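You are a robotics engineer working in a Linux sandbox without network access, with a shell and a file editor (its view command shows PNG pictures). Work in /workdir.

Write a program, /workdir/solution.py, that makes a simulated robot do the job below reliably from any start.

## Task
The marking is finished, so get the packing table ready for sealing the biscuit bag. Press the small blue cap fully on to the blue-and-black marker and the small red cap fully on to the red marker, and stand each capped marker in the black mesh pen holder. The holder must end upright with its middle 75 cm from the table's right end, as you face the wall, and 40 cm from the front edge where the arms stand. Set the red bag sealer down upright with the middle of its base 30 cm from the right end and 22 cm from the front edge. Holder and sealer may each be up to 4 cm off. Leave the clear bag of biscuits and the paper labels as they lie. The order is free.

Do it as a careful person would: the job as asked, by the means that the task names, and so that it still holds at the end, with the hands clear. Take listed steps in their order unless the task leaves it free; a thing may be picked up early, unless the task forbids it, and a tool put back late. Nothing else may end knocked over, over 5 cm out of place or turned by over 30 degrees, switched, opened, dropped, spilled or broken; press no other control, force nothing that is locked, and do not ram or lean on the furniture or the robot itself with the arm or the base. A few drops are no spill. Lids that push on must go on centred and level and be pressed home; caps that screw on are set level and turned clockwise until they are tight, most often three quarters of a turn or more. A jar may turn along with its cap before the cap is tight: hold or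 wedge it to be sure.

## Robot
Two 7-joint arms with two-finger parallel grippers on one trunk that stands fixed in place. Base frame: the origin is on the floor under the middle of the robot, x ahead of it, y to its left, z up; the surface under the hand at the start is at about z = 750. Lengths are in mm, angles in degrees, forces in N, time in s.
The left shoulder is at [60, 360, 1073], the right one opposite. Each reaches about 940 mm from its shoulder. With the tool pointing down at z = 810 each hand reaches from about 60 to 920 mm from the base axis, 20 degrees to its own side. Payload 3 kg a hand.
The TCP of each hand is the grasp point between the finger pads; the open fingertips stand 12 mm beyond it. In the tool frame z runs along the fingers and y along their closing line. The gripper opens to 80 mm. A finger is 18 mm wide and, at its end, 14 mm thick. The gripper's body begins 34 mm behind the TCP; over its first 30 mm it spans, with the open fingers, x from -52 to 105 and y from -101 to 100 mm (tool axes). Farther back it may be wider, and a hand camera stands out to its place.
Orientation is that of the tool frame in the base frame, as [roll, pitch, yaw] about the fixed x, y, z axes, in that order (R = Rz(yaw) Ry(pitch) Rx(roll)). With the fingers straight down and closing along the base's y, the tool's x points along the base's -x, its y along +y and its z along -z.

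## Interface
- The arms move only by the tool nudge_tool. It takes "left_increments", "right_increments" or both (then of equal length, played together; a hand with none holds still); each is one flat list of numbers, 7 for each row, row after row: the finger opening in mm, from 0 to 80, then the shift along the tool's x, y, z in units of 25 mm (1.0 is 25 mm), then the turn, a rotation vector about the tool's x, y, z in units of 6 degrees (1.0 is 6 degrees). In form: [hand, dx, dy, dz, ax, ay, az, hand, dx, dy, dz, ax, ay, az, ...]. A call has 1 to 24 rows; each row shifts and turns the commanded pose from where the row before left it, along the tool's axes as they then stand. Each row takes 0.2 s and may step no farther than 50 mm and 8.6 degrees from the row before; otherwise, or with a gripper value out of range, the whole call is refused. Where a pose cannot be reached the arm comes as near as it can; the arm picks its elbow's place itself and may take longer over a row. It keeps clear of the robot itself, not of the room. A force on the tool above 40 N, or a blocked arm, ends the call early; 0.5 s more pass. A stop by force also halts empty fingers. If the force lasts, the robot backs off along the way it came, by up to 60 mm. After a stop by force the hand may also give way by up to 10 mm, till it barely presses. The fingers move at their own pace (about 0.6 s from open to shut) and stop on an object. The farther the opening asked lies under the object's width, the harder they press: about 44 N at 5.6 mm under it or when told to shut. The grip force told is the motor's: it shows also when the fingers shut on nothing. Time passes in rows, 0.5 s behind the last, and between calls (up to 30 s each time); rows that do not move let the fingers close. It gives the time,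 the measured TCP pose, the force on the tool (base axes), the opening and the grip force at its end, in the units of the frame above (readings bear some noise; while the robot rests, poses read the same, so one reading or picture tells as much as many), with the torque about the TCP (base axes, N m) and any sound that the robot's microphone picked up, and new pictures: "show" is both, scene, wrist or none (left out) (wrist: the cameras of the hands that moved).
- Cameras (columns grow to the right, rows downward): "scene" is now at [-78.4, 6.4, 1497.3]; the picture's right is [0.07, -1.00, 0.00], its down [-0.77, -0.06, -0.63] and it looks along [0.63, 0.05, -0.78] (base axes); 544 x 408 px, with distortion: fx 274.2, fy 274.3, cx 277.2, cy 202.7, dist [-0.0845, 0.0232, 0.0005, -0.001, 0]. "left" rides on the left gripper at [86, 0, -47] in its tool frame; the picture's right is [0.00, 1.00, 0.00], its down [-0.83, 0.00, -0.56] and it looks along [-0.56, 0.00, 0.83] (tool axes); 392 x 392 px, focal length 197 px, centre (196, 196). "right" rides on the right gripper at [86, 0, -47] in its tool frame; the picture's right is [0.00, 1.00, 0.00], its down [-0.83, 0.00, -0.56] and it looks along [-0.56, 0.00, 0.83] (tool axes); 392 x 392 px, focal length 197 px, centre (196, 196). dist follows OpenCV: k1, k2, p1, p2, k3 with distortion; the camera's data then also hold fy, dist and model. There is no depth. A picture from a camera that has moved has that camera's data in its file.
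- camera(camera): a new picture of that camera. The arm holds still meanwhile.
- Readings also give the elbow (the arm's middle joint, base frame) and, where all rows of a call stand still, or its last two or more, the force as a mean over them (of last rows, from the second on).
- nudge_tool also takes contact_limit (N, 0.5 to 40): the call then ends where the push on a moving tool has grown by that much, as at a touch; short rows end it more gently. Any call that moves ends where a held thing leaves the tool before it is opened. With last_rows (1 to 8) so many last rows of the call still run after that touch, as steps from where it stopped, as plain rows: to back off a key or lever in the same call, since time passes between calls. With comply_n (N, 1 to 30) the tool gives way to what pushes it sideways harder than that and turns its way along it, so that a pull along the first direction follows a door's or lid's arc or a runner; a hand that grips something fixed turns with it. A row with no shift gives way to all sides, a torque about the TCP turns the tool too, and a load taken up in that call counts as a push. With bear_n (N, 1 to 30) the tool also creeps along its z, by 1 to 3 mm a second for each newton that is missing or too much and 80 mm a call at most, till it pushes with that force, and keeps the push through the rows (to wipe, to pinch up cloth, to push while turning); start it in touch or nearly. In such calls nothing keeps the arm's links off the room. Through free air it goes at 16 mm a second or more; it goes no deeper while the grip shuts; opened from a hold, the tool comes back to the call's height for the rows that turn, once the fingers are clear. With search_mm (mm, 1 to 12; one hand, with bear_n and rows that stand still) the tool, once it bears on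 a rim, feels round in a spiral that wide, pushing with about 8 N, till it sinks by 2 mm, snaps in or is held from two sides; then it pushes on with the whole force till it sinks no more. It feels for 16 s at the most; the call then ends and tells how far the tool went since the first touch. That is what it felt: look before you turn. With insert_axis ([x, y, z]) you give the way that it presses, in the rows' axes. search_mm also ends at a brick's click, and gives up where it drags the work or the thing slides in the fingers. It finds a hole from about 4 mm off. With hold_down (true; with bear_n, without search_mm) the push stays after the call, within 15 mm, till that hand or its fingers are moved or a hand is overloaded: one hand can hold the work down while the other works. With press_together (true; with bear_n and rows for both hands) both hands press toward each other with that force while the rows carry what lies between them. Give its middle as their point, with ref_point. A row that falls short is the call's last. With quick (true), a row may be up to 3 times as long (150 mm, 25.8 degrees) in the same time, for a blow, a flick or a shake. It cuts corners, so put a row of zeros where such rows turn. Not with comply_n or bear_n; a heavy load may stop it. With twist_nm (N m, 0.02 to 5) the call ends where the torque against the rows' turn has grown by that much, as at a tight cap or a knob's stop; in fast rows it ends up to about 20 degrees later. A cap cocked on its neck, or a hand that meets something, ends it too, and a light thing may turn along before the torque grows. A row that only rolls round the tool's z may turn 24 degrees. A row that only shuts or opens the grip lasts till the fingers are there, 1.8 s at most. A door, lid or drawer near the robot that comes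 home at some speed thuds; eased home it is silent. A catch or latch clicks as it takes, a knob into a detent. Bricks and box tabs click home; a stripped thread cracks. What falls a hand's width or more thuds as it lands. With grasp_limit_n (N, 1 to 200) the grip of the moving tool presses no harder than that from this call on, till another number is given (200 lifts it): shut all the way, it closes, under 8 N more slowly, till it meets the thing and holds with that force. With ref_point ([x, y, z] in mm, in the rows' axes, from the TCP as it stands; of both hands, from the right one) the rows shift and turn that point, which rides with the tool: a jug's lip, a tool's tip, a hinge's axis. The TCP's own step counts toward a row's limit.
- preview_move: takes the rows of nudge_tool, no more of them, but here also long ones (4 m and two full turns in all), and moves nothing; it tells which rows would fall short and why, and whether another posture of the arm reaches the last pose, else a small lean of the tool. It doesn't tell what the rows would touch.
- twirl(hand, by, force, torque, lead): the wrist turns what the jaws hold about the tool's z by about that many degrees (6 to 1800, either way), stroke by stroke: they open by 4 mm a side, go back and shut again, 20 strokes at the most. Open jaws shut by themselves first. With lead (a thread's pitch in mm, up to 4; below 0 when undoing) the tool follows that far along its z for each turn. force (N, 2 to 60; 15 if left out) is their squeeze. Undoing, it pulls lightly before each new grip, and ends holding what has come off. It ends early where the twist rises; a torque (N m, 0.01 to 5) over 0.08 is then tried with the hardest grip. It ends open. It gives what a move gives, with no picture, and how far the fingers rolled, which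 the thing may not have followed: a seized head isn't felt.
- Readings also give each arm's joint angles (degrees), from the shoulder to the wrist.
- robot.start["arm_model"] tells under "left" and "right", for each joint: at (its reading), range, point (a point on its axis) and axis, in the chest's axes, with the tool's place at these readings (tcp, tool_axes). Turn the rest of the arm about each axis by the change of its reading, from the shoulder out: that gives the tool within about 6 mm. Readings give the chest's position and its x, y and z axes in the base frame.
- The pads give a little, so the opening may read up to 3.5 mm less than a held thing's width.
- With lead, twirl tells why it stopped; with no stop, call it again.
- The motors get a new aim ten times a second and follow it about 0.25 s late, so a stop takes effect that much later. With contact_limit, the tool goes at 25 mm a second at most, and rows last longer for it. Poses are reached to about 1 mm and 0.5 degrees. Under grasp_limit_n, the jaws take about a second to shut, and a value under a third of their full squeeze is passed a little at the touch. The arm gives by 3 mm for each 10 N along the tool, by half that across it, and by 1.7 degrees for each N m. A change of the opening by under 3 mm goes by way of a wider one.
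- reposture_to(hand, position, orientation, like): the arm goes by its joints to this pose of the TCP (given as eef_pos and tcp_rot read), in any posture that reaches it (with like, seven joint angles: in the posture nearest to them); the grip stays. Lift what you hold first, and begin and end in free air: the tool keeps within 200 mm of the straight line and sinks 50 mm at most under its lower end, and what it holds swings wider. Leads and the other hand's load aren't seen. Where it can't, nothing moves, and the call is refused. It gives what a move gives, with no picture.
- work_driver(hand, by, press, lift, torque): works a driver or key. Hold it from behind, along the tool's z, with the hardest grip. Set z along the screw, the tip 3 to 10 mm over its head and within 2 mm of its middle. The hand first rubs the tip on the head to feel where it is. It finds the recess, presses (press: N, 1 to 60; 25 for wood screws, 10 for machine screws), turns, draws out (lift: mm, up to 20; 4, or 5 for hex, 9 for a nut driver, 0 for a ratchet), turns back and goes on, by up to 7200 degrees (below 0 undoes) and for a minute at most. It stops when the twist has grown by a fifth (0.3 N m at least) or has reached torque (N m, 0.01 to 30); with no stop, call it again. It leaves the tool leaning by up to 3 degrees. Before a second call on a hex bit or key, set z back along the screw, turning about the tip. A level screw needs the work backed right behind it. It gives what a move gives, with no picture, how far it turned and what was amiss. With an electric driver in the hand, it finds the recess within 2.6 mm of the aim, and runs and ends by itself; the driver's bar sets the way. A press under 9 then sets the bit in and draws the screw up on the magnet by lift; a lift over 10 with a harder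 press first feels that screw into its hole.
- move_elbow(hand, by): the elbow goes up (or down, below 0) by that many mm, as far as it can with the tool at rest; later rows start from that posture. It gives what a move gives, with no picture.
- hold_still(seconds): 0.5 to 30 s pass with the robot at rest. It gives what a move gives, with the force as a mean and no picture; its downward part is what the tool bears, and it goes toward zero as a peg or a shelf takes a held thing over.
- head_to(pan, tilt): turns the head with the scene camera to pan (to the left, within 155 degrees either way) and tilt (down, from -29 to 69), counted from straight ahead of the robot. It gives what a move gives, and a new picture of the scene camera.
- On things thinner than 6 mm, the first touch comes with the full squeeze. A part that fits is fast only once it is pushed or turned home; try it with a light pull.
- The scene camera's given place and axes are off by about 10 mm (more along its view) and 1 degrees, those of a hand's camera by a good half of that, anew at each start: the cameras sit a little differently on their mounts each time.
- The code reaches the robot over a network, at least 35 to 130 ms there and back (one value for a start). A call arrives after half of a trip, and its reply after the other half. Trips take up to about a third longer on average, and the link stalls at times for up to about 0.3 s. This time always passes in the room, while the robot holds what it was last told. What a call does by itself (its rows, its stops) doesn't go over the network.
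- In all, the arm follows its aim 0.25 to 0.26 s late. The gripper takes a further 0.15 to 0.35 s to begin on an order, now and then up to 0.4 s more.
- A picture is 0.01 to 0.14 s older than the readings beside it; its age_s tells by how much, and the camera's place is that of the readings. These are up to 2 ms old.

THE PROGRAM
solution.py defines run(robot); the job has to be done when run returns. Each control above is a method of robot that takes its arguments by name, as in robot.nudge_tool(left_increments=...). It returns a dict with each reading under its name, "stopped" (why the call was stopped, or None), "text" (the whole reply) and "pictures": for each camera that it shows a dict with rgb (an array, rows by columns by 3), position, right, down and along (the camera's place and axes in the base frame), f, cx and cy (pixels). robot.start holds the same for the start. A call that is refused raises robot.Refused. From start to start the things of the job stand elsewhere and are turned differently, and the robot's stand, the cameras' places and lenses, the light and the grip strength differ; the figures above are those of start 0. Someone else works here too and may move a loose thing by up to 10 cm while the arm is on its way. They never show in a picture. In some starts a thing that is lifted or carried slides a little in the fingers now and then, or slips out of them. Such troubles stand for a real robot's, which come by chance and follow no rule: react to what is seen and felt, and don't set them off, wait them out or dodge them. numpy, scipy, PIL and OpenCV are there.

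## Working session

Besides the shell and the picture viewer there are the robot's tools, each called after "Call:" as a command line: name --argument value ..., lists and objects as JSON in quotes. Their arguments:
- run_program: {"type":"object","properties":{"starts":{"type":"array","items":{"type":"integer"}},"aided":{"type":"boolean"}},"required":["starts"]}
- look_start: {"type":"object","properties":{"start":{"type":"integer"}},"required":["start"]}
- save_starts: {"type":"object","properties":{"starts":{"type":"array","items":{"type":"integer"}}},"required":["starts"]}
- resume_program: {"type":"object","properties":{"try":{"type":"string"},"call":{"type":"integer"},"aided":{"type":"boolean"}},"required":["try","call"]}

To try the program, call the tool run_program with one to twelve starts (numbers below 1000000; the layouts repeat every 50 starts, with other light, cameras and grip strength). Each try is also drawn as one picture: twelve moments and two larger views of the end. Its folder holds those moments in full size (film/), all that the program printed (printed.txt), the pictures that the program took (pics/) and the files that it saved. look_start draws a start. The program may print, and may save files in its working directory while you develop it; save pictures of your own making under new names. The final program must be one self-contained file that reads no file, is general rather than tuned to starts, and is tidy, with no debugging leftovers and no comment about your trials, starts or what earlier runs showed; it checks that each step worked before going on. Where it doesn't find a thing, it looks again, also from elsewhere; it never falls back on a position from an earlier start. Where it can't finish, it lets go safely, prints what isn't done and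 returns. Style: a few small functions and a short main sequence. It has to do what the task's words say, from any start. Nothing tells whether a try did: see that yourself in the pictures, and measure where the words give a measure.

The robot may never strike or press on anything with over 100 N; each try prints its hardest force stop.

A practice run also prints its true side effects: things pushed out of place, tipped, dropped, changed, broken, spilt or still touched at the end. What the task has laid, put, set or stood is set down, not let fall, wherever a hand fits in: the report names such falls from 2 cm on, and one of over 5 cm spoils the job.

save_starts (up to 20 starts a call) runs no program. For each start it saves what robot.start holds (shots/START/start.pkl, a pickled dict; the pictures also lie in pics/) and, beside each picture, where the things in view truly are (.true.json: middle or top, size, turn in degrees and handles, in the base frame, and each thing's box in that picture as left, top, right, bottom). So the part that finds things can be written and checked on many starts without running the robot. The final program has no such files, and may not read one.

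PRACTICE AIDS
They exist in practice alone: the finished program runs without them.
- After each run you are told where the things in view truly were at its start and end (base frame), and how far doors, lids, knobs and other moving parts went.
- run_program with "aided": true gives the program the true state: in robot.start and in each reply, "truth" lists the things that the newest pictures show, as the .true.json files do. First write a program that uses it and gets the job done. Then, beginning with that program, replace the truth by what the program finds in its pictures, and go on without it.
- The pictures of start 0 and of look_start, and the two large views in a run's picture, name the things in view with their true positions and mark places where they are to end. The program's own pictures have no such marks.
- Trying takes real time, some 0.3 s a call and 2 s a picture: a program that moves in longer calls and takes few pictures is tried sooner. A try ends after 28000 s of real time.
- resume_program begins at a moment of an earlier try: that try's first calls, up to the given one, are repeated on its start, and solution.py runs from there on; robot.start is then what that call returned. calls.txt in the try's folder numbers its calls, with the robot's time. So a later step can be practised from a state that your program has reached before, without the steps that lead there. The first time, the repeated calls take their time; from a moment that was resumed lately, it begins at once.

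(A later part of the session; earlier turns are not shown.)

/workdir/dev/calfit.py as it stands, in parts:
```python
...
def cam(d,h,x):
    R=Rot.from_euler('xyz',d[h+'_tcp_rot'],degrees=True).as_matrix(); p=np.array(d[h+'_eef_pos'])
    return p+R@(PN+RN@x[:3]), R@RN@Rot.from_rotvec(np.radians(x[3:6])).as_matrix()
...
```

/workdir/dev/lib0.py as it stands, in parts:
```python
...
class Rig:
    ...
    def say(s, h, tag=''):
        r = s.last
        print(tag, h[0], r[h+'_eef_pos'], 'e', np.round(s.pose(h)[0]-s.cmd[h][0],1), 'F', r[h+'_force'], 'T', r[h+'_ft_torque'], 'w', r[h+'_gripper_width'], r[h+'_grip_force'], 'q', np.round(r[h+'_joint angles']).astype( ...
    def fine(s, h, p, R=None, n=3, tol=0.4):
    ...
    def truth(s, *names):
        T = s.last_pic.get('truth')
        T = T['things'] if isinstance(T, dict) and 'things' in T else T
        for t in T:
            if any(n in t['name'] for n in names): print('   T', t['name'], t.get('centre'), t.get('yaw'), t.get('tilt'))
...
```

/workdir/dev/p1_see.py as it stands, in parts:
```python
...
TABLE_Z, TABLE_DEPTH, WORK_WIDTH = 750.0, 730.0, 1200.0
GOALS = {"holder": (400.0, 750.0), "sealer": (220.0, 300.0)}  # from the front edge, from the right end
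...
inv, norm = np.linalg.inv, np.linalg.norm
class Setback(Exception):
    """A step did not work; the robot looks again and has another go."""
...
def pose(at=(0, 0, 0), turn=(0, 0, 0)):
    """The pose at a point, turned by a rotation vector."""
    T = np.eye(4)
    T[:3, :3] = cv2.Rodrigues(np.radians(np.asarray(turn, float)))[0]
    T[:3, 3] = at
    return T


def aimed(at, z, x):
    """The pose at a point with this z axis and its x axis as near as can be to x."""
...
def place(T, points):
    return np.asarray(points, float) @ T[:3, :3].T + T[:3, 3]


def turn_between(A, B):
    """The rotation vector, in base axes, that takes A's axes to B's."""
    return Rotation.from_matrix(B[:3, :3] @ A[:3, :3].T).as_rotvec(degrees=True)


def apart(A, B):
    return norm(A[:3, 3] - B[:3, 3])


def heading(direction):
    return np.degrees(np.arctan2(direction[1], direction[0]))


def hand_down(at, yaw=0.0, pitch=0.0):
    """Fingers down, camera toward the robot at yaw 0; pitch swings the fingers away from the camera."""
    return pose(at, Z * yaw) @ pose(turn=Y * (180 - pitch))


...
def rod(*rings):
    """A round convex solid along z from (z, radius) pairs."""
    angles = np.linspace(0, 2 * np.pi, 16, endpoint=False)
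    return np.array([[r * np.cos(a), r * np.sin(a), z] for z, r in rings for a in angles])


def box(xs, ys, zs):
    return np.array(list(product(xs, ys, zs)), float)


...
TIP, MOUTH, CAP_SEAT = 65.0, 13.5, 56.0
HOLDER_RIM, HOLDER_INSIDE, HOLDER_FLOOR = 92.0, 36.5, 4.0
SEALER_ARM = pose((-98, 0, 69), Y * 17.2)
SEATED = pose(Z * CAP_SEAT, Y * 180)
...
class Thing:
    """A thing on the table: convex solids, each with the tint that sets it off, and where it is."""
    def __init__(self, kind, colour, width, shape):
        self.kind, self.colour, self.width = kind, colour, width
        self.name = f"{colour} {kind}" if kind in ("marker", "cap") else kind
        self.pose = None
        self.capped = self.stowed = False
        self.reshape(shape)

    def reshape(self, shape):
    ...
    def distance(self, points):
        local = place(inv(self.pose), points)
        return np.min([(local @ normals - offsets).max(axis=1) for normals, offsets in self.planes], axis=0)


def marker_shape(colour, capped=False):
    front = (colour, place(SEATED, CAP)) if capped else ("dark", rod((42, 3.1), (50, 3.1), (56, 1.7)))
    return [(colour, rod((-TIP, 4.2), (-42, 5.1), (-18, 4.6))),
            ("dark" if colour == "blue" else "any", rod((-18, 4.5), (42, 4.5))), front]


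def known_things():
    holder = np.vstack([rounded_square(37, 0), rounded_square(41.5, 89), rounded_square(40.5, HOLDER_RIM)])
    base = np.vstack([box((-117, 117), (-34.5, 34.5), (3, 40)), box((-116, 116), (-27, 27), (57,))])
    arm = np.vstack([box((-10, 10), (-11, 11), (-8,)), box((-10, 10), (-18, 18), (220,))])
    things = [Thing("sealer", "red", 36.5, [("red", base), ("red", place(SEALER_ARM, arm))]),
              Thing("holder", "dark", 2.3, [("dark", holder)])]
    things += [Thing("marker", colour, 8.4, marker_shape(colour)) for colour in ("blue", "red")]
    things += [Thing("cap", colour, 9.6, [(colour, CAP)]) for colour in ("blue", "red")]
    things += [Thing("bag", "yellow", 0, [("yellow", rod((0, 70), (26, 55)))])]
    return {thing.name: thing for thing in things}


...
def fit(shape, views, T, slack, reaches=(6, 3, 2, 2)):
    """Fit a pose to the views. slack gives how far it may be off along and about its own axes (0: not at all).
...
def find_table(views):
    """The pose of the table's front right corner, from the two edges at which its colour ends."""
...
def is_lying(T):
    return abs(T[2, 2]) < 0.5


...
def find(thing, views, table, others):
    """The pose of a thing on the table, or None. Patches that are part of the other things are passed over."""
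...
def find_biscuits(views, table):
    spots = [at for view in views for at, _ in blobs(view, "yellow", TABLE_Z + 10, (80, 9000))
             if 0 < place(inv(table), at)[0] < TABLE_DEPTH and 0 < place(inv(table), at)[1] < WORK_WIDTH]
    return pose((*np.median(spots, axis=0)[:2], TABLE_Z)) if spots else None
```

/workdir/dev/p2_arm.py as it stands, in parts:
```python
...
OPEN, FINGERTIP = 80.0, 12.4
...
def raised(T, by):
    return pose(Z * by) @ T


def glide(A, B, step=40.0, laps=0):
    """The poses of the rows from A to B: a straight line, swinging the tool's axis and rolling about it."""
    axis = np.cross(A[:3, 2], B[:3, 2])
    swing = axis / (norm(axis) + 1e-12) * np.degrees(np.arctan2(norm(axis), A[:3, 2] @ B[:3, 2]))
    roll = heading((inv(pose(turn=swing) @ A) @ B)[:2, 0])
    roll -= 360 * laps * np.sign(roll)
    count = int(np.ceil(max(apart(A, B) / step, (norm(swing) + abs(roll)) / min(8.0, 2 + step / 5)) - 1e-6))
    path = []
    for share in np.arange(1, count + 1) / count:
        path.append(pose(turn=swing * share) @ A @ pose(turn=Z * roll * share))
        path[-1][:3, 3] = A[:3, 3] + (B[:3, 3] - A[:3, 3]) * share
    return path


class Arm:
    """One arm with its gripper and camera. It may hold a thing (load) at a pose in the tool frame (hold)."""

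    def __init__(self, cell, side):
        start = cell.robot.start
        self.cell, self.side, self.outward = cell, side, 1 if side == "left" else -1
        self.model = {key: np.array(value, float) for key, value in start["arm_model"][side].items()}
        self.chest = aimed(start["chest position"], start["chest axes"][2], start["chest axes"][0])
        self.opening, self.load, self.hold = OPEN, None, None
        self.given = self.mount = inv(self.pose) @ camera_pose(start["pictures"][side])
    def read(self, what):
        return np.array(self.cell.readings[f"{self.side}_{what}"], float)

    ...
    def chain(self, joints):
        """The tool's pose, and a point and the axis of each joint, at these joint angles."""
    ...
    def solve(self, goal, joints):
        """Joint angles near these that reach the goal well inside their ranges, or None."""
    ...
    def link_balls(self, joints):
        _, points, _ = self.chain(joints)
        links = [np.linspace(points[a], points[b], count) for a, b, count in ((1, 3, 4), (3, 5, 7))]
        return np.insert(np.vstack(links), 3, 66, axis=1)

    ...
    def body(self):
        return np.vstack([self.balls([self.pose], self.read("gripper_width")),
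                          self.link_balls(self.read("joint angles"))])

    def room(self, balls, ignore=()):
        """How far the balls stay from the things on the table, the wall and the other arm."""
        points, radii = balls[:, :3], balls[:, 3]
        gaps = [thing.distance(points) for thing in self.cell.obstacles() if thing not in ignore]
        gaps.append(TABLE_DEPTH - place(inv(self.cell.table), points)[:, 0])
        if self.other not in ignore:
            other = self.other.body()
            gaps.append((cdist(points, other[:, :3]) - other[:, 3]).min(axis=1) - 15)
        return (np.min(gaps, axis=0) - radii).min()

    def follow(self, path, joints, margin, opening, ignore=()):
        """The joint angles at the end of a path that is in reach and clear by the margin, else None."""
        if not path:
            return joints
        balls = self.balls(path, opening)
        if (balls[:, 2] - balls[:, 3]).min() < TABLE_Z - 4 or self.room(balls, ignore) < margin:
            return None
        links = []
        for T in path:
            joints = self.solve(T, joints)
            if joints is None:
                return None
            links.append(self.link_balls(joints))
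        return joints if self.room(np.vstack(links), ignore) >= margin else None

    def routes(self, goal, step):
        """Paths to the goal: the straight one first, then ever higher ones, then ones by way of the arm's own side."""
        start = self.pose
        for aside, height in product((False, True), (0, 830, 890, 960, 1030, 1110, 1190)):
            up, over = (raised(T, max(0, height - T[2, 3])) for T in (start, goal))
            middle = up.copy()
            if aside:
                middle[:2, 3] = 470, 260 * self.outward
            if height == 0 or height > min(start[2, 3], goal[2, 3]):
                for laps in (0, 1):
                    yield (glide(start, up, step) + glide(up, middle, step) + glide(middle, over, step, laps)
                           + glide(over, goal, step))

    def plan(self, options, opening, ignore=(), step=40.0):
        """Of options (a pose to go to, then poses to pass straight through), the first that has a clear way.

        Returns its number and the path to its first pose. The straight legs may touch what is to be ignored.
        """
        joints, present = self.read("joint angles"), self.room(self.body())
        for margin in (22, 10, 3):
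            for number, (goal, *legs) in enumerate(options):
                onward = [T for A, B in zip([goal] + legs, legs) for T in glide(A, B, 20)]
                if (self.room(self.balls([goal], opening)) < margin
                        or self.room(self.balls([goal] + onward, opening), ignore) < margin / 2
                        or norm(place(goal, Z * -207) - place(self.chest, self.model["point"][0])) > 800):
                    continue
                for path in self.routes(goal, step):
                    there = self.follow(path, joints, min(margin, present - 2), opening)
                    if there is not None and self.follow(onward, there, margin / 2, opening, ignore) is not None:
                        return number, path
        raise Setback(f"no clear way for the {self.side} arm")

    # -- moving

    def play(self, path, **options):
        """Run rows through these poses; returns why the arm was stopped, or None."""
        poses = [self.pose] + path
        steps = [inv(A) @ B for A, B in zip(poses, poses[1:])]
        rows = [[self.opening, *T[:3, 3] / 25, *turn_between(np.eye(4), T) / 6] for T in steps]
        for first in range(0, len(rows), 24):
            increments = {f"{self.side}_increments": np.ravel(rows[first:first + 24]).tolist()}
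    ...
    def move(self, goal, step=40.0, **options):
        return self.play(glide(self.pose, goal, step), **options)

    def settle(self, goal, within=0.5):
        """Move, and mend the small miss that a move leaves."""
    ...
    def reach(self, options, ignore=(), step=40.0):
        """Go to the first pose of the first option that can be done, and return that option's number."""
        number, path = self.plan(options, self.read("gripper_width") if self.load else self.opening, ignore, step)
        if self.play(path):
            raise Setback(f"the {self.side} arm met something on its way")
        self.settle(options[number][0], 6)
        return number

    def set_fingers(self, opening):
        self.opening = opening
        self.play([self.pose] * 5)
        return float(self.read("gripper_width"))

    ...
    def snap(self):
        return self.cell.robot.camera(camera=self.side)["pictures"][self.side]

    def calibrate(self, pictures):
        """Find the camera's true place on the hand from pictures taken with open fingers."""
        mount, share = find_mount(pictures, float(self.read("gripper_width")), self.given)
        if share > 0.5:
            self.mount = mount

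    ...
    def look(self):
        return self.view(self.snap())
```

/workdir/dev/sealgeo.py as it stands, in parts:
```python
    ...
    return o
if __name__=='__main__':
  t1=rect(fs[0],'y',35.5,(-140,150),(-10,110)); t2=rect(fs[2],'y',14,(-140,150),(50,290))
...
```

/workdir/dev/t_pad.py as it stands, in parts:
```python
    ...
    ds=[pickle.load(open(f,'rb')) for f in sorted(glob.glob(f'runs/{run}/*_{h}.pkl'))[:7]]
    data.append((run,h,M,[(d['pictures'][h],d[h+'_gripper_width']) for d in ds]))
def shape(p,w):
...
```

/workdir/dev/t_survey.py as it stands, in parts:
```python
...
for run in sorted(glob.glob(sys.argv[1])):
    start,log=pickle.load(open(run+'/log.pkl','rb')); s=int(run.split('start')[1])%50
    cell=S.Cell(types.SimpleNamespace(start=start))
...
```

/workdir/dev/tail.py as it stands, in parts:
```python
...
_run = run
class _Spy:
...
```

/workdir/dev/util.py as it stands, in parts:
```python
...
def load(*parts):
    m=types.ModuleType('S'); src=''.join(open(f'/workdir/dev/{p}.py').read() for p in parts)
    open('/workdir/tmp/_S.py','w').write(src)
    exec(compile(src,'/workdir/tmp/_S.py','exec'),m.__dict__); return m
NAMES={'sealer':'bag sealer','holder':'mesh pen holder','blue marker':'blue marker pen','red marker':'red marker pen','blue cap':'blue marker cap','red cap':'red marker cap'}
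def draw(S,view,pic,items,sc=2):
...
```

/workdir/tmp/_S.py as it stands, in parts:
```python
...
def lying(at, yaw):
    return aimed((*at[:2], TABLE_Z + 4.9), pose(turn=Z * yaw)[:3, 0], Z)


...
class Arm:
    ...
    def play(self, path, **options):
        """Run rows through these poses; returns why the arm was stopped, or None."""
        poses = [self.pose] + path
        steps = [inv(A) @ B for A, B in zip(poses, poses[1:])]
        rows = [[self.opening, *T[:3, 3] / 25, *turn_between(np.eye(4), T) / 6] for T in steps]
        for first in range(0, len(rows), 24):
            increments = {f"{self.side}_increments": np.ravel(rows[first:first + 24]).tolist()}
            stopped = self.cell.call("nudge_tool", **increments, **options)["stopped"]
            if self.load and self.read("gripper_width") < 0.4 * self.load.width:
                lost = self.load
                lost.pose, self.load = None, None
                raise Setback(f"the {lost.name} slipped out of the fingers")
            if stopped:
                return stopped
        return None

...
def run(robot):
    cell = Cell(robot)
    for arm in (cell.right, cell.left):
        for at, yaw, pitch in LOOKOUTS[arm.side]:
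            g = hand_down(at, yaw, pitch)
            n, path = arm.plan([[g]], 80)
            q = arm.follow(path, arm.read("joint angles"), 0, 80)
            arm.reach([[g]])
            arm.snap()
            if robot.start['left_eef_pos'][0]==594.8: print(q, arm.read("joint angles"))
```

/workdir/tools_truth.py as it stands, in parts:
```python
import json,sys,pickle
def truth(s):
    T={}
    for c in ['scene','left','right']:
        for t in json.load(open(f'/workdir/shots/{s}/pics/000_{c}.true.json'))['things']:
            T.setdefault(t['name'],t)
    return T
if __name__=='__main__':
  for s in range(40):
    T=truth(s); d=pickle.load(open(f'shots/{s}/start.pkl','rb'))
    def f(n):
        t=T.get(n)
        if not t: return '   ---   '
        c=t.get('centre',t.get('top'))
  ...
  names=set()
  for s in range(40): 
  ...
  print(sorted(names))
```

View /workdir/tmp/sv16.png

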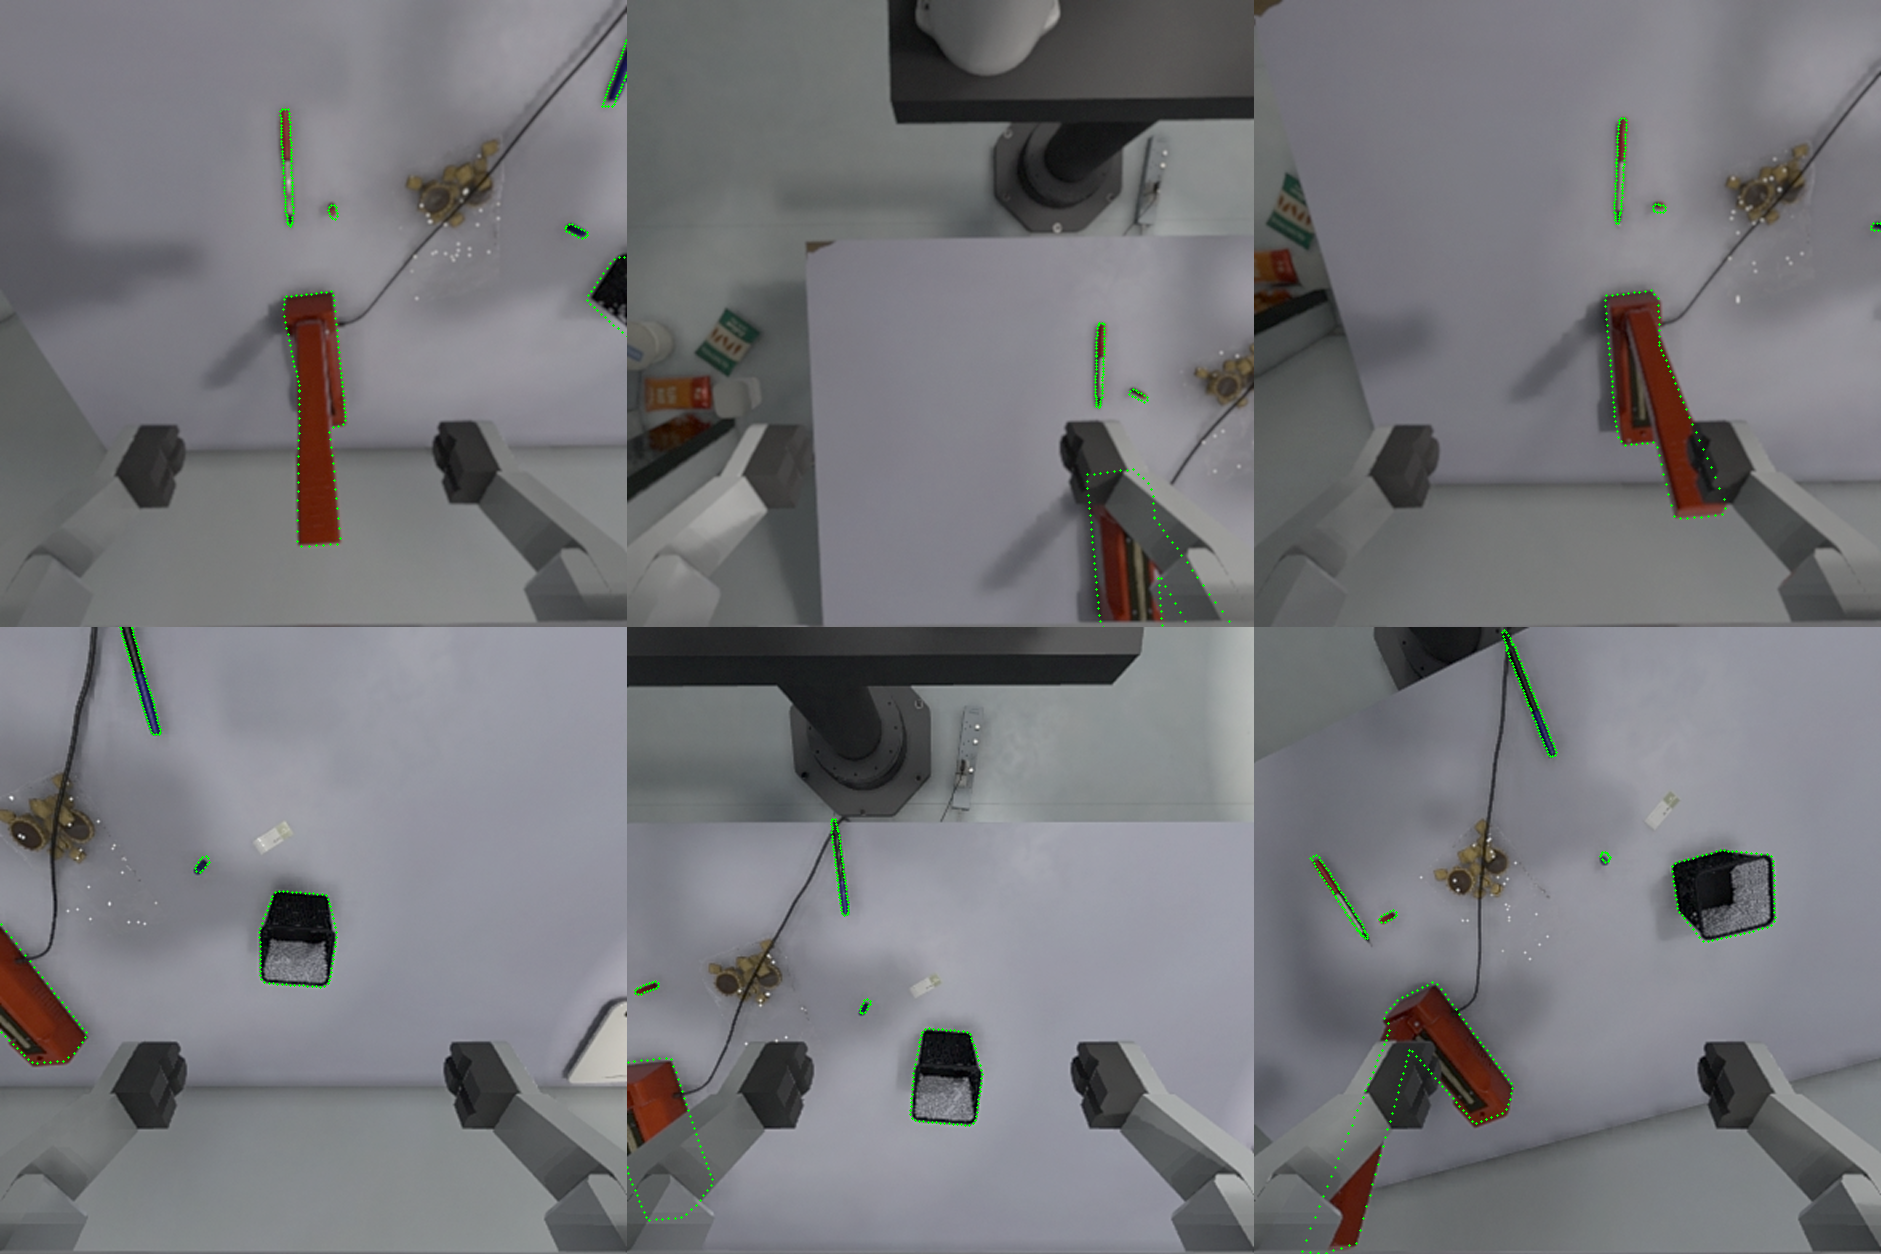

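```bash
cd /workdir
python - <<'E'
s=open('dev/p2_arm.py').read()
s=s.replace('''        gaps.append(TABLE_DEPTH - place(inv(self.cell.table), points)[:, 0])
        if self.other not in ignore:
            other = self.other.body()
            gaps.append((cdist(points, other[:, :3]) - other[:, 3]).min(axis=1) - 15)
        return (np.min(gaps, axis=0) - radii).min()
''','''        if self.other not in ignore:
            other = self.other.body()
            gaps.append((cdist(points, other[:, :3]) - other[:, 3]).min(axis=1))
        return min(((gap - radii).min() for gap in gaps), default=np.inf)
''')
i=s.index("    def follow("); j=s.index("    def routes(")
s=s[:i]+'''    def trace(self, path, joints):
        """The joint angles along a path, or None if it leaves the arm's reach."""
        angles = [joints]
        for T in path:
            angles.append(self.solve(T, angles[-1]))
            if angles[-1] is None:
                return None
        return angles

    def follow(self, path, joints, margin, opening, ignore=()):
        """The joint angles at the end of a path that is in reach and clear by the margin, else None."""
        if not path:
            return joints
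        balls = self.balls(path, opening)
        if (balls[:, 2] - balls[:, 3]).min() < TABLE_Z - 4 or self.room(balls, ignore) < margin:
            return None
        angles = self.trace(path, joints)
        if angles and self.room(np.vstack([self.link_balls(q) for q in angles[1:]]), ignore) >= margin:
            return angles[-1]
        return None

    def can_do(self, poses, margin, opening, ignore=()):
        """Whether the arm, coming from its usual posture, could pass straight through these poses."""
        path = poses[:1] + legs(poses)
        if self.room(self.balls(path, opening), ignore) < margin:
            return False
        usual = self.model["at"]
        ways = (self.trace(glide(self.chain(usual)[0], poses[0], 80, laps), usual) for laps in (0, 1))
        return any(way and self.follow(path, way[-1], margin, opening, ignore) is not None for way in ways)

'''+s[j:]
i=s.index("        joints, present = "); j=s.index("    # -- moving")
s=s[:i]+'''        joints, present = self.read("joint angles"), self.room(self.body())
        for margin in (20, 8, 2):
            for number, poses in enumerate(options):
                if not self.can_do(poses, margin / 2, opening, ignore):
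                    continue
                for path in self.routes(poses[0], step):
                    there = self.follow(path, joints, min(margin, present - 2), opening)
                    if there is not None and self.follow(legs(poses), there, margin / 2, opening, ignore) is not None:
                        return number, path
        raise Setback(f"no clear way for the {self.side} arm")

'''+s[j:]
s=s.replace('''class Arm:
''','''def legs(poses):
    return [T for A, B in zip(poses, poses[1:]) for T in glide(A, B, 25)]


class Arm:
''')
s=s.replace("for share in np.arange(1, count + 1) / count:","for share in np.linspace(0, 1, count + 1)[1:]:")
open('dev/p2_arm.py','w').write(s)
s=open('dev/p1_see.py').read()
s=s.replace('''    things += [Thing("bag", "yellow", 0, [("yellow", rod((0, 70), (26, 55)))])]
''','''    things += [Thing("bag", "yellow", 0, [("yellow", rod((0, 70), (26, 55)))]),
               Thing("wall", "any", 0, [("any", box((TABLE_DEPTH, 2000), (-2000, 3000), (0, 1500)))])]
''')
s=s.replace("self.capped = self.stowed = False","self.capped, self.in_holder = False, None")
open('dev/p1_see.py','w').write(s)
E
cat > dev/p3_job.py <<'E'


# ---------------------------------------------------------------- the table as the robot knows it

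# Places (x, y, z), yaw and pitch from which each hand looks over the table; the later ones are second tries.
LOOKOUTS = {"right": [((470, -430, 1110), 0, -30), ((620, -270, 1130), 0, -12),
                      ((520, -80, 1110), 40, -15), ((600, -480, 1110), -20, -10)],
            "left": [((600, 100, 1110), -20, -12), ((470, 290, 1100), 0, -22),
                     ((660, 380, 1110), 20, -10), ((450, 120, 1100), -60, -15)]}
WORK = ("sealer", "holder", "blue marker", "red marker", "blue cap", "red cap")


class Cell:
    """The robot, its latest readings, and what it knows of the table."""

    def __init__(self, robot):
        self.robot, self.readings, self.sounds = robot, robot.start, ""
        self.things, self.table = known_things(), None
        self.left, self.right = Arm(self, "left"), Arm(self, "right")

    def call(self, control, **arguments):
        self.readings = getattr(self.robot, control)(**arguments)
        self.sounds += "".join(line for line in self.readings["text"].splitlines() if "heard" in line)
        return self.readings

    def obstacles(self):
        return [thing for thing in self.things.values() if thing.pose is not None]

    def goal(self, thing):
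        return place(self.table, (*GOALS[thing.name], 0))

    def loose(self):
        """The things of the job that should be standing or lying on the table."""
        things = [self.things[name] for name in WORK]
        return [thing for thing in things if thing.in_holder is None and thing not in (self.left.load, self.right.load)
                and not (thing.kind == "cap" and self.things[f"{thing.colour} marker"].capped)]

    def put(self, thing, T):
        thing.pose = T
        if thing.kind == "holder":
            for marker in self.things.values():
                if marker.in_holder is not None:
                    marker.pose = None if T is None else T @ marker.in_holder

    def update(self, thing, views):
        """Find a thing in these views, first where it was last seen; returns whether it was found."""
        others = [other for other in self.obstacles() if other is not thing and other.name in WORK]
        T = find(thing, views, self.table, others)
        if T is not None:
            self.put(thing, T)
        return T is not None


def survey(cell):
    """Look over the table with both hands until its corner and everything on it are found."""
    views = []
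    for stage in (slice(0, 2), slice(2, 4)):
        for arm in (cell.right, cell.left):
            if not arm.load:
                views += look_from(arm, LOOKOUTS[arm.side][stage])
        if cell.table is None:
            cell.table = cell.things["wall"].pose = find_table(views)
        if cell.table is not None:
            if cell.things["bag"].pose is None:
                cell.things["bag"].pose = find_biscuits(views, cell.table)
            missing = [thing for thing in cell.loose() if not cell.update(thing, views)]
            if not missing:
                return views
    if cell.table is None:
        raise Setback("the table's corner was not found")
    for thing in missing:
        cell.put(thing, None)
    return views


def look_from(arm, lookouts):
    pictures = []
    arm.opening = OPEN
    for at, yaw, pitch in lookouts:
        arm.reach([[hand_down(at, yaw, pitch)], [hand_down(at + Z * 60, yaw, pitch)]])
        pictures.append(arm.snap())
    if arm.mount is arm.given:
        arm.calibrate(pictures)
    return [arm.view(picture) for picture in pictures]


def stand_by(arm):
    """Take the arm out of the other one's way; with a thing in the hand it stays low."""
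    heights = (830, 900, 1100) if arm.load and arm.load.in_holder is None else (1100,)
    arm.reach([[hand_down((x, y * arm.outward, z), yaw * arm.outward)]
               for z, y, x, yaw in product(heights, (400, 470), (500, 430), (-45, 0))])


# ---------------------------------------------------------------- picking up and setting down

HOVER = 70.0
JAWS = {"marker": 28.0, "cap": 30.0, "holder": 34.0, "sealer": 72.0}


def tilted(T, pitches):
    return [T @ pose(turn=Y * pitch) for pitch in pitches]


def grasps(thing):
    """Poses of the hand for taking a thing from the table."""
    T = thing.pose
    if thing.kind == "holder":
        walls = [T @ hand_down(place(pose(turn=Z * wall), (0, 38, HOLDER_RIM - 12)), wall + flip)
                 for wall, flip in product((0, 90, 180, 270), (0, 180))]
        return [G for wall in walls for G in tilted(wall, (0, 15, -15, 30, -30))]
    if thing.kind == "sealer":
        top = T @ SEALER_ARM @ pose(Z * 206.5)
        across = [aimed(top[:3, 3], -Z, T[:3, 0] * side) for side in (1, -1)]
        flat = [aimed(top[:3, 3], -top[:3, 2], T[:3, 1] * side) for side in (1, -1)]
        return [G for grip in across + flat for G in tilted(grip, (0, 15, -15, 30, -30, 45, -45))]
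    if thing.kind == "cap" and not is_lying(T):
        return [hand_down((*T[:2, 3], TABLE_Z + 22), yaw, pitch)
                for yaw, pitch in product(range(0, 360, 20), (0, 12, -15, -30))]
    options = []
    for back, pitch in product((0, 18) if thing.kind == "marker" else (5,), (0, 12, -12, -24)):
        height = FINGERTIP * np.cos(np.radians(pitch)) + 8 * abs(np.sin(np.radians(pitch))) + 0.3
        G = hand_down((*place(T, Z * -back)[:2], TABLE_Z + height), heading(T[:2, 2]), pitch)
        options.append(G)
    return options


def awkwardness(arm, G):
    outward = heading(G[:2, 3] - place(arm.chest, arm.model["point"][0])[:2])
    return (norm(turn_between(hand_down(G[:3, 3], outward), G)) / 6 + np.degrees(np.arccos(min(1, -G[2, 2])))
            + norm(G[:2, 3] - (60, 360 * arm.outward)) / 8)


def sight(arm, thing):
    """Find a thing again from where the hand is now."""
    if not arm.cell.update(thing, [arm.look()]):
        raise Setback(f"the {thing.name} is not where it was")


def centred(hold):
    """Closing fingers bring a rod to lie midway between them."""
    return aimed(hold[:3, 3] * [1, 0, 1], hold[:3, 2] * [1, 0, 1], hold[:3, 0] * [1, 0, 1])


def approach(arm, thing, onward):
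    """Bring the hand over a thing and look at it from there; returns the pose at which to grasp it."""
    for _ in range(4):
        options = sorted(grasps(thing), key=lambda G: awkwardness(arm, G))
        planned = options[arm.reach([[raised(G, HOVER), G, *onward(G)] for G in options], [thing])]
        sight(arm, thing)
        grasp = min(grasps(thing), key=lambda G: apart(G, planned) + norm(turn_between(G, planned)))
        if apart(grasp, planned) + norm(turn_between(grasp, planned)) < 14:
            return grasp
    raise Setback(f"the {thing.name} does not stay put")


def pick(arm, thing, lift, onward=lambda G: []):
    """Grasp a thing on the table and lift it. onward gives poses that the hand must be able to reach with it."""
    if thing.pose is None:
        raise Setback(f"the {thing.name} was not found")
    arm.opening = JAWS[thing.kind]
    grasp = approach(arm, thing, onward)
    arm.settle(raised(grasp, 28), 0.7)
    arm.move(grasp, 3, contact_limit=3)
    short = arm.pose[2, 3] - grasp[2, 3]
    width = arm.set_fingers(0) if short < 3 else 0
    if not 0.5 * thing.width < width < 1.2 * thing.width + 3:
        let_go(arm, JAWS[thing.kind])
        raise Setback(f"the {thing.name} was missed")
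    arm.load, arm.hold = thing, inv(arm.pose) @ thing.pose
    if thing.kind == "cap" and not is_lying(thing.pose):
        arm.hold = aimed(arm.hold[:3, 3], arm.hold[:3, 2], X)
    if thing.kind in ("cap", "marker"):
        arm.hold = centred(arm.hold)
    arm.cell.put(thing, None)
    arm.move(raised(arm.pose, lift), 10)


def let_go(arm, opening, rise=HOVER):
    """Open the fingers and draw the hand up."""
    thing, arm.load = arm.load, None
    if thing:
        arm.cell.put(thing, arm.pose @ arm.hold)
    arm.set_fingers(opening)
    arm.move(raised(arm.pose, rise), 20)


def touch_down(arm, goal, force):
    """Lower the load until it rests, which is expected at the goal; returns how much higher it did."""
    if not arm.move(raised(goal, 6), 4, contact_limit=force):
        arm.move(raised(goal, -16), 1.5, contact_limit=force)
    return arm.pose[2, 3] - goal[2, 3]


def carry(arm, thing, to, lift, force):
    """Carry the holder or the sealer to a point of the table and set it down there."""
    def shifted(G, start):
        return pose(to - start[:3, 3]) @ G

    pick(arm, thing, lift, lambda G: [raised(G, lift), raised(shifted(G, thing.pose), lift)])
    start = raised(arm.pose @ arm.hold, -lift)
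    goals = [shifted(start, start) @ pose(turn=Z * yaw) @ inv(arm.hold) for yaw in (0, 20, -20, 45, -45)]
    goal = goals[arm.reach([[raised(G, lift), G] for G in goals], step=20)]
    touch_down(arm, goal, force)
    let_go(arm, JAWS[thing.kind])
    sight(arm, thing)


# ---------------------------------------------------------------- capping and standing a marker

STAND_OFF = 42.0


def meeting_places(cell):
    """Poses for the marker while it is capped: low over free table, its tip up and to the left."""
    spots = place(cell.table, box(range(130, 291, 40), range(400, 801, 50), (0,)))
    gaps = np.min([thing.distance(spots) for thing in cell.obstacles()], axis=0)
    costs = abs(spots[:, 1] + 40) / 4 - np.minimum(gaps, 120) - np.minimum(place(inv(cell.table), spots)[:, 0], 200) / 2
    return [aimed(spot + Z * height, Y + Z, Z) for height in (80, 150) for spot in spots[np.argsort(costs)[:25]]]


def cap_hand(cell, marker_pose, gap, roll, hold=None):
    """The left hand's pose that puts the cap this far before its seat on the marker."""
    return marker_pose @ pose(Z * gap, Z * roll) @ SEATED @ inv(cell.left.hold if hold is None else hold)


def meet(cell, hold):
    """Bring the marker and the left hand face to face; returns the roll between them."""
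    left, right = cell.left, cell.right
    for margin, T, roll in product((20, 6), meeting_places(cell), (90, -90)):
        way = [cap_hand(cell, T, gap, roll, hold) for gap in (STAND_OFF + 30, STAND_OFF, -10)]
        mine = T @ inv(right.hold)
        if (right.can_do([mine, mine @ pose(Z * -50)], margin, 30, [left])
                and left.can_do(way, margin, 30, [right])):
            if left.room(right.balls([mine], 10)) < 0:
                stand_by(left)
            right.reach([[mine]])
            left.reach([way], [right])
            left.move(way[1])
            return roll
    raise Setback("no room to bring the hands together")


def measure_hold(arm, views):
    """Find how the rod sits between the fingers now; returns whether it was made out."""
    tool, shape = arm.pose, arm.load.shape
    T, share, count = fit(shape, views, tool @ arm.hold, (6, 0.5, 8, 0.3, 10, 0))
    DBG('hold', arm, T, share, count)
    if share > 0.4:
        arm.hold = inv(tool) @ T
    return share > 0.4


def gap_left(cell):
    """How far the cap still is from its seat."""
    return (inv(cell.right.pose @ cell.right.hold) @ cell.left.pose @ cell.left.hold)[2, 3] - CAP_SEAT


def press_cap_on(cell, roll):
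    left, right = cell.left, cell.right

    def at(gap):
        return cap_hand(cell, right.pose @ right.hold, gap, roll)

    for _ in range(4):
        views = [left.look(), right.look()]
        for arm in (left, right):
            measure_hold(arm, views)
        left.settle(at(32), 0.5)
        cell.sounds = ""
        left.move(at(-4), 2.5, contact_limit=4)
        DBG('touch', left, gap_left(cell))
        if gap_left(cell) < 9:
            left.move(at(-14), 1.5, contact_limit=13)
            DBG('press', left, gap_left(cell), cell.sounds)
            if "snap" in cell.sounds:
                left.move(at(0), 3)
                return
        left.move(at(STAND_OFF), 8)
    raise Setback(f"the {left.load.name} did not go on")


def cap_marker(cell, marker, cap):
    """With the marker in the right hand, put its cap on and leave it hanging by the cap from the left hand."""
    left, right = cell.left, cell.right
    stand_by(right)
    pick(left, cap, 40)
    press_cap_on(cell, meet(cell, left.hold))
    marker.capped = True
    marker.reshape(marker_shape(marker.colour, capped=True))
    right.load = None
    left.load, left.hold = marker, left.hold @ inv(SEATED)
    right.set_fingers(JAWS["marker"])
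    right.move(right.pose @ pose(Z * -50))


def leaning_places(cell):
    """Poses for a marker that leans on a wall of the holder, those farthest from the other marker first."""
    holder = cell.things["holder"].pose
    poses = [holder @ pose(turn=Z * wall) @ pose((15, 0, HOLDER_FLOOR + 0.7), Y * 9) @ pose(Z * TIP)
             for wall in (0, 90, 180, 270)]
    taken = [thing.pose for thing in cell.things.values() if thing.in_holder is not None]
    return sorted(poses, key=lambda T: -min((apart(T, other) for other in taken), default=abs(T[1, 2])))


def stand_marker(cell, marker):
    """Lower the marker that hangs from the left hand into the holder and let it go."""
    left, holder = cell.left, cell.things["holder"]
    inside = [holder] + [thing for thing in cell.things.values() if thing.in_holder is not None]
    for _ in range(4):
        spots = [T @ pose(turn=Z * roll) for T in leaning_places(cell)[:2] for roll in range(0, 360, 30)]
        spots[:12] = sorted(spots[:12], key=lambda T: awkwardness(left, T @ inv(left.hold)))
        spot = spots[left.reach([[raised(T, 120) @ inv(left.hold), T @ inv(left.hold)] for T in spots], inside)]
        before, view = holder.pose, left.look()
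        if not cell.update(holder, [view]):
            raise Setback("the holder is not where it was")
        measure_hold(left, [view])
        if apart(before, holder.pose) > 10:
            continue
        goal = pose(holder.pose[:3, 3] - before[:3, 3]) @ spot @ inv(left.hold)
        left.settle(raised(goal, 105), 2)
        if touch_down(left, goal, 2) < 14:
            marker.in_holder = inv(holder.pose) @ left.pose @ left.hold
            let_go(left, 24)
            return
        left.move(raised(goal, 120))
    raise Setback(f"the {marker.name} did not go into the holder")


def stow(cell, colour):
    marker, cap = cell.things[f"{colour} marker"], cell.things[f"{colour} cap"]
    stand_by(cell.left)
    pick(cell.right, marker, 40)
    cap_marker(cell, marker, cap)
    stand_by(cell.right)
    stand_marker(cell, marker)


# ---------------------------------------------------------------- the job

def run(robot):
    cell = Cell(robot)
    survey(cell)
    holder, sealer = cell.things["holder"], cell.things["sealer"]
    carry(cell.left, holder, cell.goal(holder), 45, 2.5)
    stow(cell, "blue")
    stow(cell, "red")
    stand_by(cell.left)
    carry(cell.right, sealer, cell.goal(sealer), 20, 10)
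    survey(cell)
E
cat >> dev/tail.py <<'E'


_NAMES = {'sealer': 'bag sealer', 'holder': 'mesh pen holder', 'blue marker': 'blue marker pen', 'red marker': 'red marker pen', 'blue cap': 'blue marker cap', 'red cap': 'red marker cap'}


def DBG(tag, arm, *a):
    n = len(SPY.log)
    if tag == 'hold':
        T, share, count = a
        t = SPY.truth.get(_NAMES[arm.load.name])
        d = inv(arm.pose @ arm.hold) @ T
        print(n, 'hold', arm.load.name, 'd', d[:3, 3], round(turn_between(np.eye(4), d)[1], 1), round(share, 2), count,
              'err', (T[:3, 3] - t['centre']) @ T[:3, :3] if t else '')
    else:
        print(n, tag, *[round(x, 1) if isinstance(x, float) else x for x in a], 'F', arm.read('force') @ arm.pose[:3, :3])
E
cat > dev/build.sh <<'E'
cd /workdir; cat dev/p1_see.py dev/p2_arm.py dev/p3_job.py dev/tail.py > solution.py; python -m pyflakes solution.py 2>/dev/null | head; python -c "import solution"
E
sh dev/build.sh
```

```text
(no output)
```

Call:
run_program --starts '[0]' --aided true

```text
start 0: the program ran to its end; ended at 74 s after 42 calls; force stops 0; side effects: marker is still touched; marker/cap is still touched; picture: runs/013_start0/film.png
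truly, at the start (base frame, mm): mesh pen holder middle [735.0, 239.0, 796.0], turned -12.0 degrees; packing table top [740.0, 100.0, 750.0], turned -90.0 degrees; blue marker pen middle [455.0, 180.0, 755.0], turned -90.0 degrees; red marker pen middle [585.0, -150.0, 755.0], turned -90.0 degrees; bag sealer middle [777.0, -222.0, 789.0], turned 92.0 degrees; sealer arm middle [780.0, -292.0, 919.0], turned to 0.1 degrees (shut 0.0, open 70.0); blue marker cap middle [650.0, 200.0, 763.0], turned -90.0 degrees; sticky label middle [619.0, 287.0, 752.0], turned -59.0 degrees; backing paper middle [619.0, 287.0, 750.0], turned -59.0 degrees; pillow biscuit middle [590.0, 66.0, 767.0], turned 23.0 degrees; chocolate tart middle [604.0, 68.0, 756.0], turned -72.0 degrees; pillow biscuit middle [559.0, 71.0, 755.0], turned -69.0 degrees; pillow biscuit middle [577.0, 65.0, 755.0], turned 16.0 degrees; pillow biscuit middle [584.0, 44.0, 765.0], turned 32.0 degrees; pillow biscuit middle [582.0, 50.0, 755.0], turned 27.0 degrees; pillow biscuit middle [637.0, 54.0, 755.0], turned -52.0 degrees
truly, at the end (base frame, mm): mesh pen holder middle [797.0, 183.0, 796.0], turned -12.0 degrees; packing table top [740.0, 100.0, 750.0], turned -90.0 degrees; blue marker pen middle [500.0, -405.0, 824.0], turned 135.0 degrees; red marker pen middle [585.0, -150.0, 755.0], turned -90.0 degrees; bag sealer middle [777.0, -222.0, 789.0], turned 92.0 degrees; blue marker cap middle [650.0, 201.0, 803.0], turned -89.0 degrees; sticky label middle [619.0, 287.0, 752.0], turned -59.0 degrees; backing paper middle [619.0, 287.0, 750.0], turned -59.0 degrees; chocolate tart middle [604.0, 68.0, 756.0], turned -72.0 degrees; pillow biscuit middle [590.0, 66.0, 767.0], turned 23.0 degrees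; pillow biscuit middle [637.0, 54.0, 755.0], turned -52.0 degrees; biscuit bag middle [657.0, 51.0, 755.0]; pillow biscuit middle [577.0, 65.0, 755.0], turned 16.0 degrees; pillow biscuit middle [622.0, 45.0, 755.0], turned -2.0 degrees; pillow biscuit middle [559.0, 71.0, 755.0], turned -69.0 degrees; pillow biscuit middle [582.0, 50.0, 755.0], turned 27.0 degrees
truly, parts that move: sealer arm turns from 0 (shut) to 70 (open) degrees: 0.1 at the start, 0.1 to 0.1 on the way, 0.1 at the end; sealer timer dial turns from 0 (shut) to 270 (open) degrees: 77.1 at the start, 77.1 to 77.1 on the way, 77.1 at the end
ile "solution.py", line 1007, in run
    _run(SPY)
    ~~~~^^^^^
  File "solution.py", line 970, in run
    stow(cell, "blue")
    ~~~~^^^^^^^^^^^^^^
  File "solution.py", line 958, in stow
    cap_marker(cell, marker, cap)
    ~~~~~~~~~~^^^^^^^^^^^^^^^^^^^
  File "solution.py", line 912, in cap_marker
    press_cap_on(cell, meet(cell, left.hold))
                       ~~~~^^^^^^^^^^^^^^^^^
  File "solution.py", line 861, in meet
    right.reach([[mine]])
    ~~~~~~~~~~~^^^^^^^^^^
  File "solution.py", line 596, in reach
    number, path = self.plan(options, self.read("gripper_width") if self.load else self.opening, ignore, step)
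                   ~~~~~~~~~^^^^^^^^^^^^^^^^^^^^^^^^^^^^^^^^^^^^^^^^^^^^^^^^^^^^^^^^^^^^^^^^^^^^^^^^^^^^^^^^^^
  File "solution.py", line 561, in plan
    raise Setback(f"no clear way for the {self.side} arm")
<run_path>.Setback: no clear way for the right arm

calls 42 pics 8 cpu 9
```

```bash
cd /workdir
cat > dev/replay.py <<'E'
from util import *
class End(BaseException): pass
class Replay:
    class Refused(Exception): pass
    def __init__(s,run):
        s.start,s.log=pickle.load(open(run+'/log.pkl','rb')); s.n=0
    def __getattr__(s,name):
        def call(**kw):
            if s.n>=len(s.log): raise End(f'log ends; next {name}')
            n,k,r=s.log[s.n]; s.n+=1
            if n!=name or set(k)!=set(kw): raise End(f'diverged at {s.n}: {n} {list(k)} vs {name} {list(kw)}')
            return r
        return call
def replay(run,patch=None):
    S=load('p1_see','p2_arm','p3_job','tail')
    if patch: patch(S)
    S.SPY=S._Spy(Replay(run))
    try: S._run(S.SPY)
    except End as e: print(e)
    return S
if __name__=='__main__': replay(sys.argv[1])
E
cat > tmp/d1.py <<'E'
import sys; sys.path.insert(0,'dev')
from replay import *
def patch(S):
    old=S.Arm.plan
    def plan(self,options,opening,ignore=(),step=40.):
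        try: return old(self,options,opening,ignore,step)
        except S.Setback:
            print(options[0][0],self.read('joint angles'),self.room(self.body()))
            print([self.can_do(options[0],m,opening,ignore) for m in (10,1)])
            for p in list(self.routes(options[0][0],40))[:8]:
                b=self.balls(p,opening); print(len(p),(b[:,2]-b[:,3]).min(),self.room(b),self.trace(p,self.read('joint angles')) is not None)
            raise
    S.Arm.plan=plan
replay('runs/013_start0',patch)
E
python tmp/d1.py 2>&1 | grep -v File | head -30
```

```text
[[  0.   -1.    0.  647. ]
 [ -0.7   0.    0.7 226. ]
 [ -0.7   0.   -0.7 835.6]
 [  0.    0.    0.    1. ]] [ -6.4  10.8   0.6 148.3  -0.8  20.9 -49.9] 209.16720659040288
[False, False]
17 781.2942769966755 -51.34462886370848 True
46 781.2942769966755 -57.47773880737924 False
21 781.294276996634 -56.40470173839734 True
50 781.294276996634 -56.40470173839734 False
25 781.294276996634 -65.8867220615304 True
54 781.294276996634 -65.8867220615304 False
27 781.294276996634 -64.70620057300083 True
56 781.294276996634 -64.70620057300083 False
Traceback (most recent call last):
```

```bash
cd /workdir; python - <<'E'
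s=open('dev/p3_job.py').read()
s=s.replace('''            if left.room(right.balls([mine], 10)) < 0:
                stand_by(left)
            right.reach([[mine]])
            left.reach([way], [right])
            left.move(way[1])
''','''            left.reach([way])
            right.reach([[mine]])
            left.move(way[1])
''')
open('dev/p3_job.py','w').write(s)
E
cat > dev/kin.py <<'E'
"""kinematic dry run of the planner: python kin.py first last [shift]"""
from util import *
from scipy.spatial.transform import Rotation as Rot
import traceback
S=load('p1_see','p2_arm','p3_job'); S.DBG=lambda *a:None
class Fake:
    class Refused(Exception): pass
    def __init__(f,s):
        f.start=pickle.load(open(f'/workdir/shots/{s}/start.pkl','rb')); f.r=dict(f.start); f.r['text']='heard: snap'; f.rows=0
    def nudge_tool(f,**kw):
        f.r=dict(f.r)
        for arm in (f.cell.left,f.cell.right):
            rows=kw.get(arm.side+'_increments')
            if not rows: continue
            T=arm.pose; q=arm.read('joint angles')
            for row in np.reshape(rows,(-1,7)):
                assert S.norm(row[1:4])*25<=50.01 and S.norm(row[4:])*6<=8.6,row
                T=T@S.pose(row[1:4]*25,row[4:]*6); q2=arm.solve(T,q); f.rows+=1
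                if q2 is None: f.bad.append((arm.side,T[:3,3].round(),q.round())); q2=q
                q=q2
            h=arm.side
            f.r[h+'_eef_pos']=T[:3,3]; f.r[h+'_tcp_rot']=Rot.from_matrix(T[:3,:3]).as_euler('xyz',True); f.r[h+'_joint angles']=q
            w=row[0]
            if w==0:
                near=[t for t in f.cell.things.values() if t.pose is not None and t.name in S.WORK]
                if arm.other.load: near=[t for t in near if t.kind=='cap'] or [arm.other.load]
                w=arm.load.width if arm.load else min(near,key=lambda t:t.distance(T[None,:3,3])[0] if t.pose is not None else 0).width
            f.r[h+'_gripper_width']=w
        return f.r
    def camera(f,camera): return {'pictures':{camera:None}}
def world(s,rng,shift):
    T=truth(s); c=np.array(T['packing table']['top'])-[340,670,0]
    W={'table':S.pose(c),'bag':S.pose(c+[194,618,0])}
    for n in ('sealer','holder'):
        t=T[NAMES[n]]; W[n]=S.pose((*t['centre'][:2],750),S.Z*t['yaw'])
    W['red marker']=S.lying(c+[185,420,0],0); W['blue marker']=S.lying(c+[55,750,0],180)
    W['red cap']=S.aimed(c+[220,470,13.5],-S.Z,S.X); W['blue cap']=S.aimed(c+[250,770,13.5],-S.Z,S.X)
    note=''
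    if shift:
        th=S.known_things()
        for n in W:
            if n in th: th[n].pose=W[n]
        n=rng.choice(S.WORK)
        while True:
            a=rng.uniform(0,6.3); d=np.array([np.cos(a),np.sin(a),0])*rng.uniform(.5,1)*shift
            P=S.pose(W[n][:3,3]+d,S.Z*rng.uniform(-30,30))@S.pose(-W[n][:3,3])@W[n]
            pts=S.place(P,th[n].filling)
            if P[0,3]-c[0]>40 and all(th[m].distance(pts).min()>15 for m in W if m not in (n,'table')): break
        W[n]=P; note=f'{n} {d[:2].round()}'
    return W,note
def dry(s,shift=0,seed=0,edit=None):
    W,note=world(s,np.random.default_rng(s+100*seed),shift)
    if edit: note=edit(W,np.random.default_rng(s+100*seed))
    f=Fake(s); f.bad=[]; notes=[]
    Cell=S.Cell
    def cell(robot): f.cell=Cell(robot); return f.cell
    S.Cell=cell
    S.find=lambda th,*a:th.pose if th.pose is not None else W[th.name]
    S.find_table=lambda v:W['table']; S.find_biscuits=lambda *a:W['bag']
    S.Arm.view=lambda *a:None; S.Arm.calibrate=lambda *a:None; S.measure_hold=lambda *a:True
    S.touch_down=lambda arm,goal,force:(arm.move(goal),0)[1]
    S.gap_left=lambda c:0
    S.stands_in_holder=lambda *a:True
    meet=S.meet
    def m(cell,*a):
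        r=meet(cell,*a); notes.append(((cell.right.pose@cell.right.hold)[:3,3]-W['table'][:3,3]).round().astype(int).tolist()); return r
    S.meet=m
    S.print=lambda *a:notes.append(' '.join(map(str,a)))
    t0=time.time()
    try: S.run(f); res='ok'
    except S.Setback as e: res='FAIL '+str(e)+' '+'>'.join(x.name for x in traceback.extract_tb(e.__traceback__)[2:])
    S.Cell=Cell; S.meet=meet
    print(s,note,res,notes,f.rows,f'{time.time()-t0:.0f}s',f.bad[:1] or '',flush=True)
if __name__=='__main__':
    a=[int(x) for x in sys.argv[1:]]+[0,0]
    for s in range(a[0],a[1]): dry(s,a[2],a[3])
E
cd dev; (python kin.py 0 6 & python kin.py 6 13; wait) 2>&1 | tail -30
```

```text
6  ok [[250, 800, 80], [170, 400, 80]] 560 6s 
0  ok [[250, 800, 80], [210, 400, 80]] 548 6s 
7  ok [[210, 800, 80], [210, 400, 80]] 554 7s 
1  ok [[210, 800, 80], [210, 400, 80]] 558 14s 
8  FAIL no clear way for the left arm stow>stand_marker>reach>plan [[210, 800, 80], [210, 400, 80]] 439 10s 
9  ok [[250, 800, 80], [130, 450, 80]] 558 7s 
2  FAIL no clear way for the left arm stow>stand_marker>reach>plan [[210, 800, 80], [170, 400, 80]] 468 11s 
10  ok [[210, 800, 80], [210, 400, 80]] 569 7s 
3  ok [[210, 800, 80], [250, 450, 80]] 550 6s 
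11  ok [[210, 800, 80], [170, 400, 80]] 546 5s 
4  ok [[210, 800, 80], [210, 400, 80]] 553 5s 
12  ok [[210, 800, 80], [170, 450, 80]] 536 5s 
5  ok [[210, 800, 80], [210, 400, 80]] 551 5s 
```

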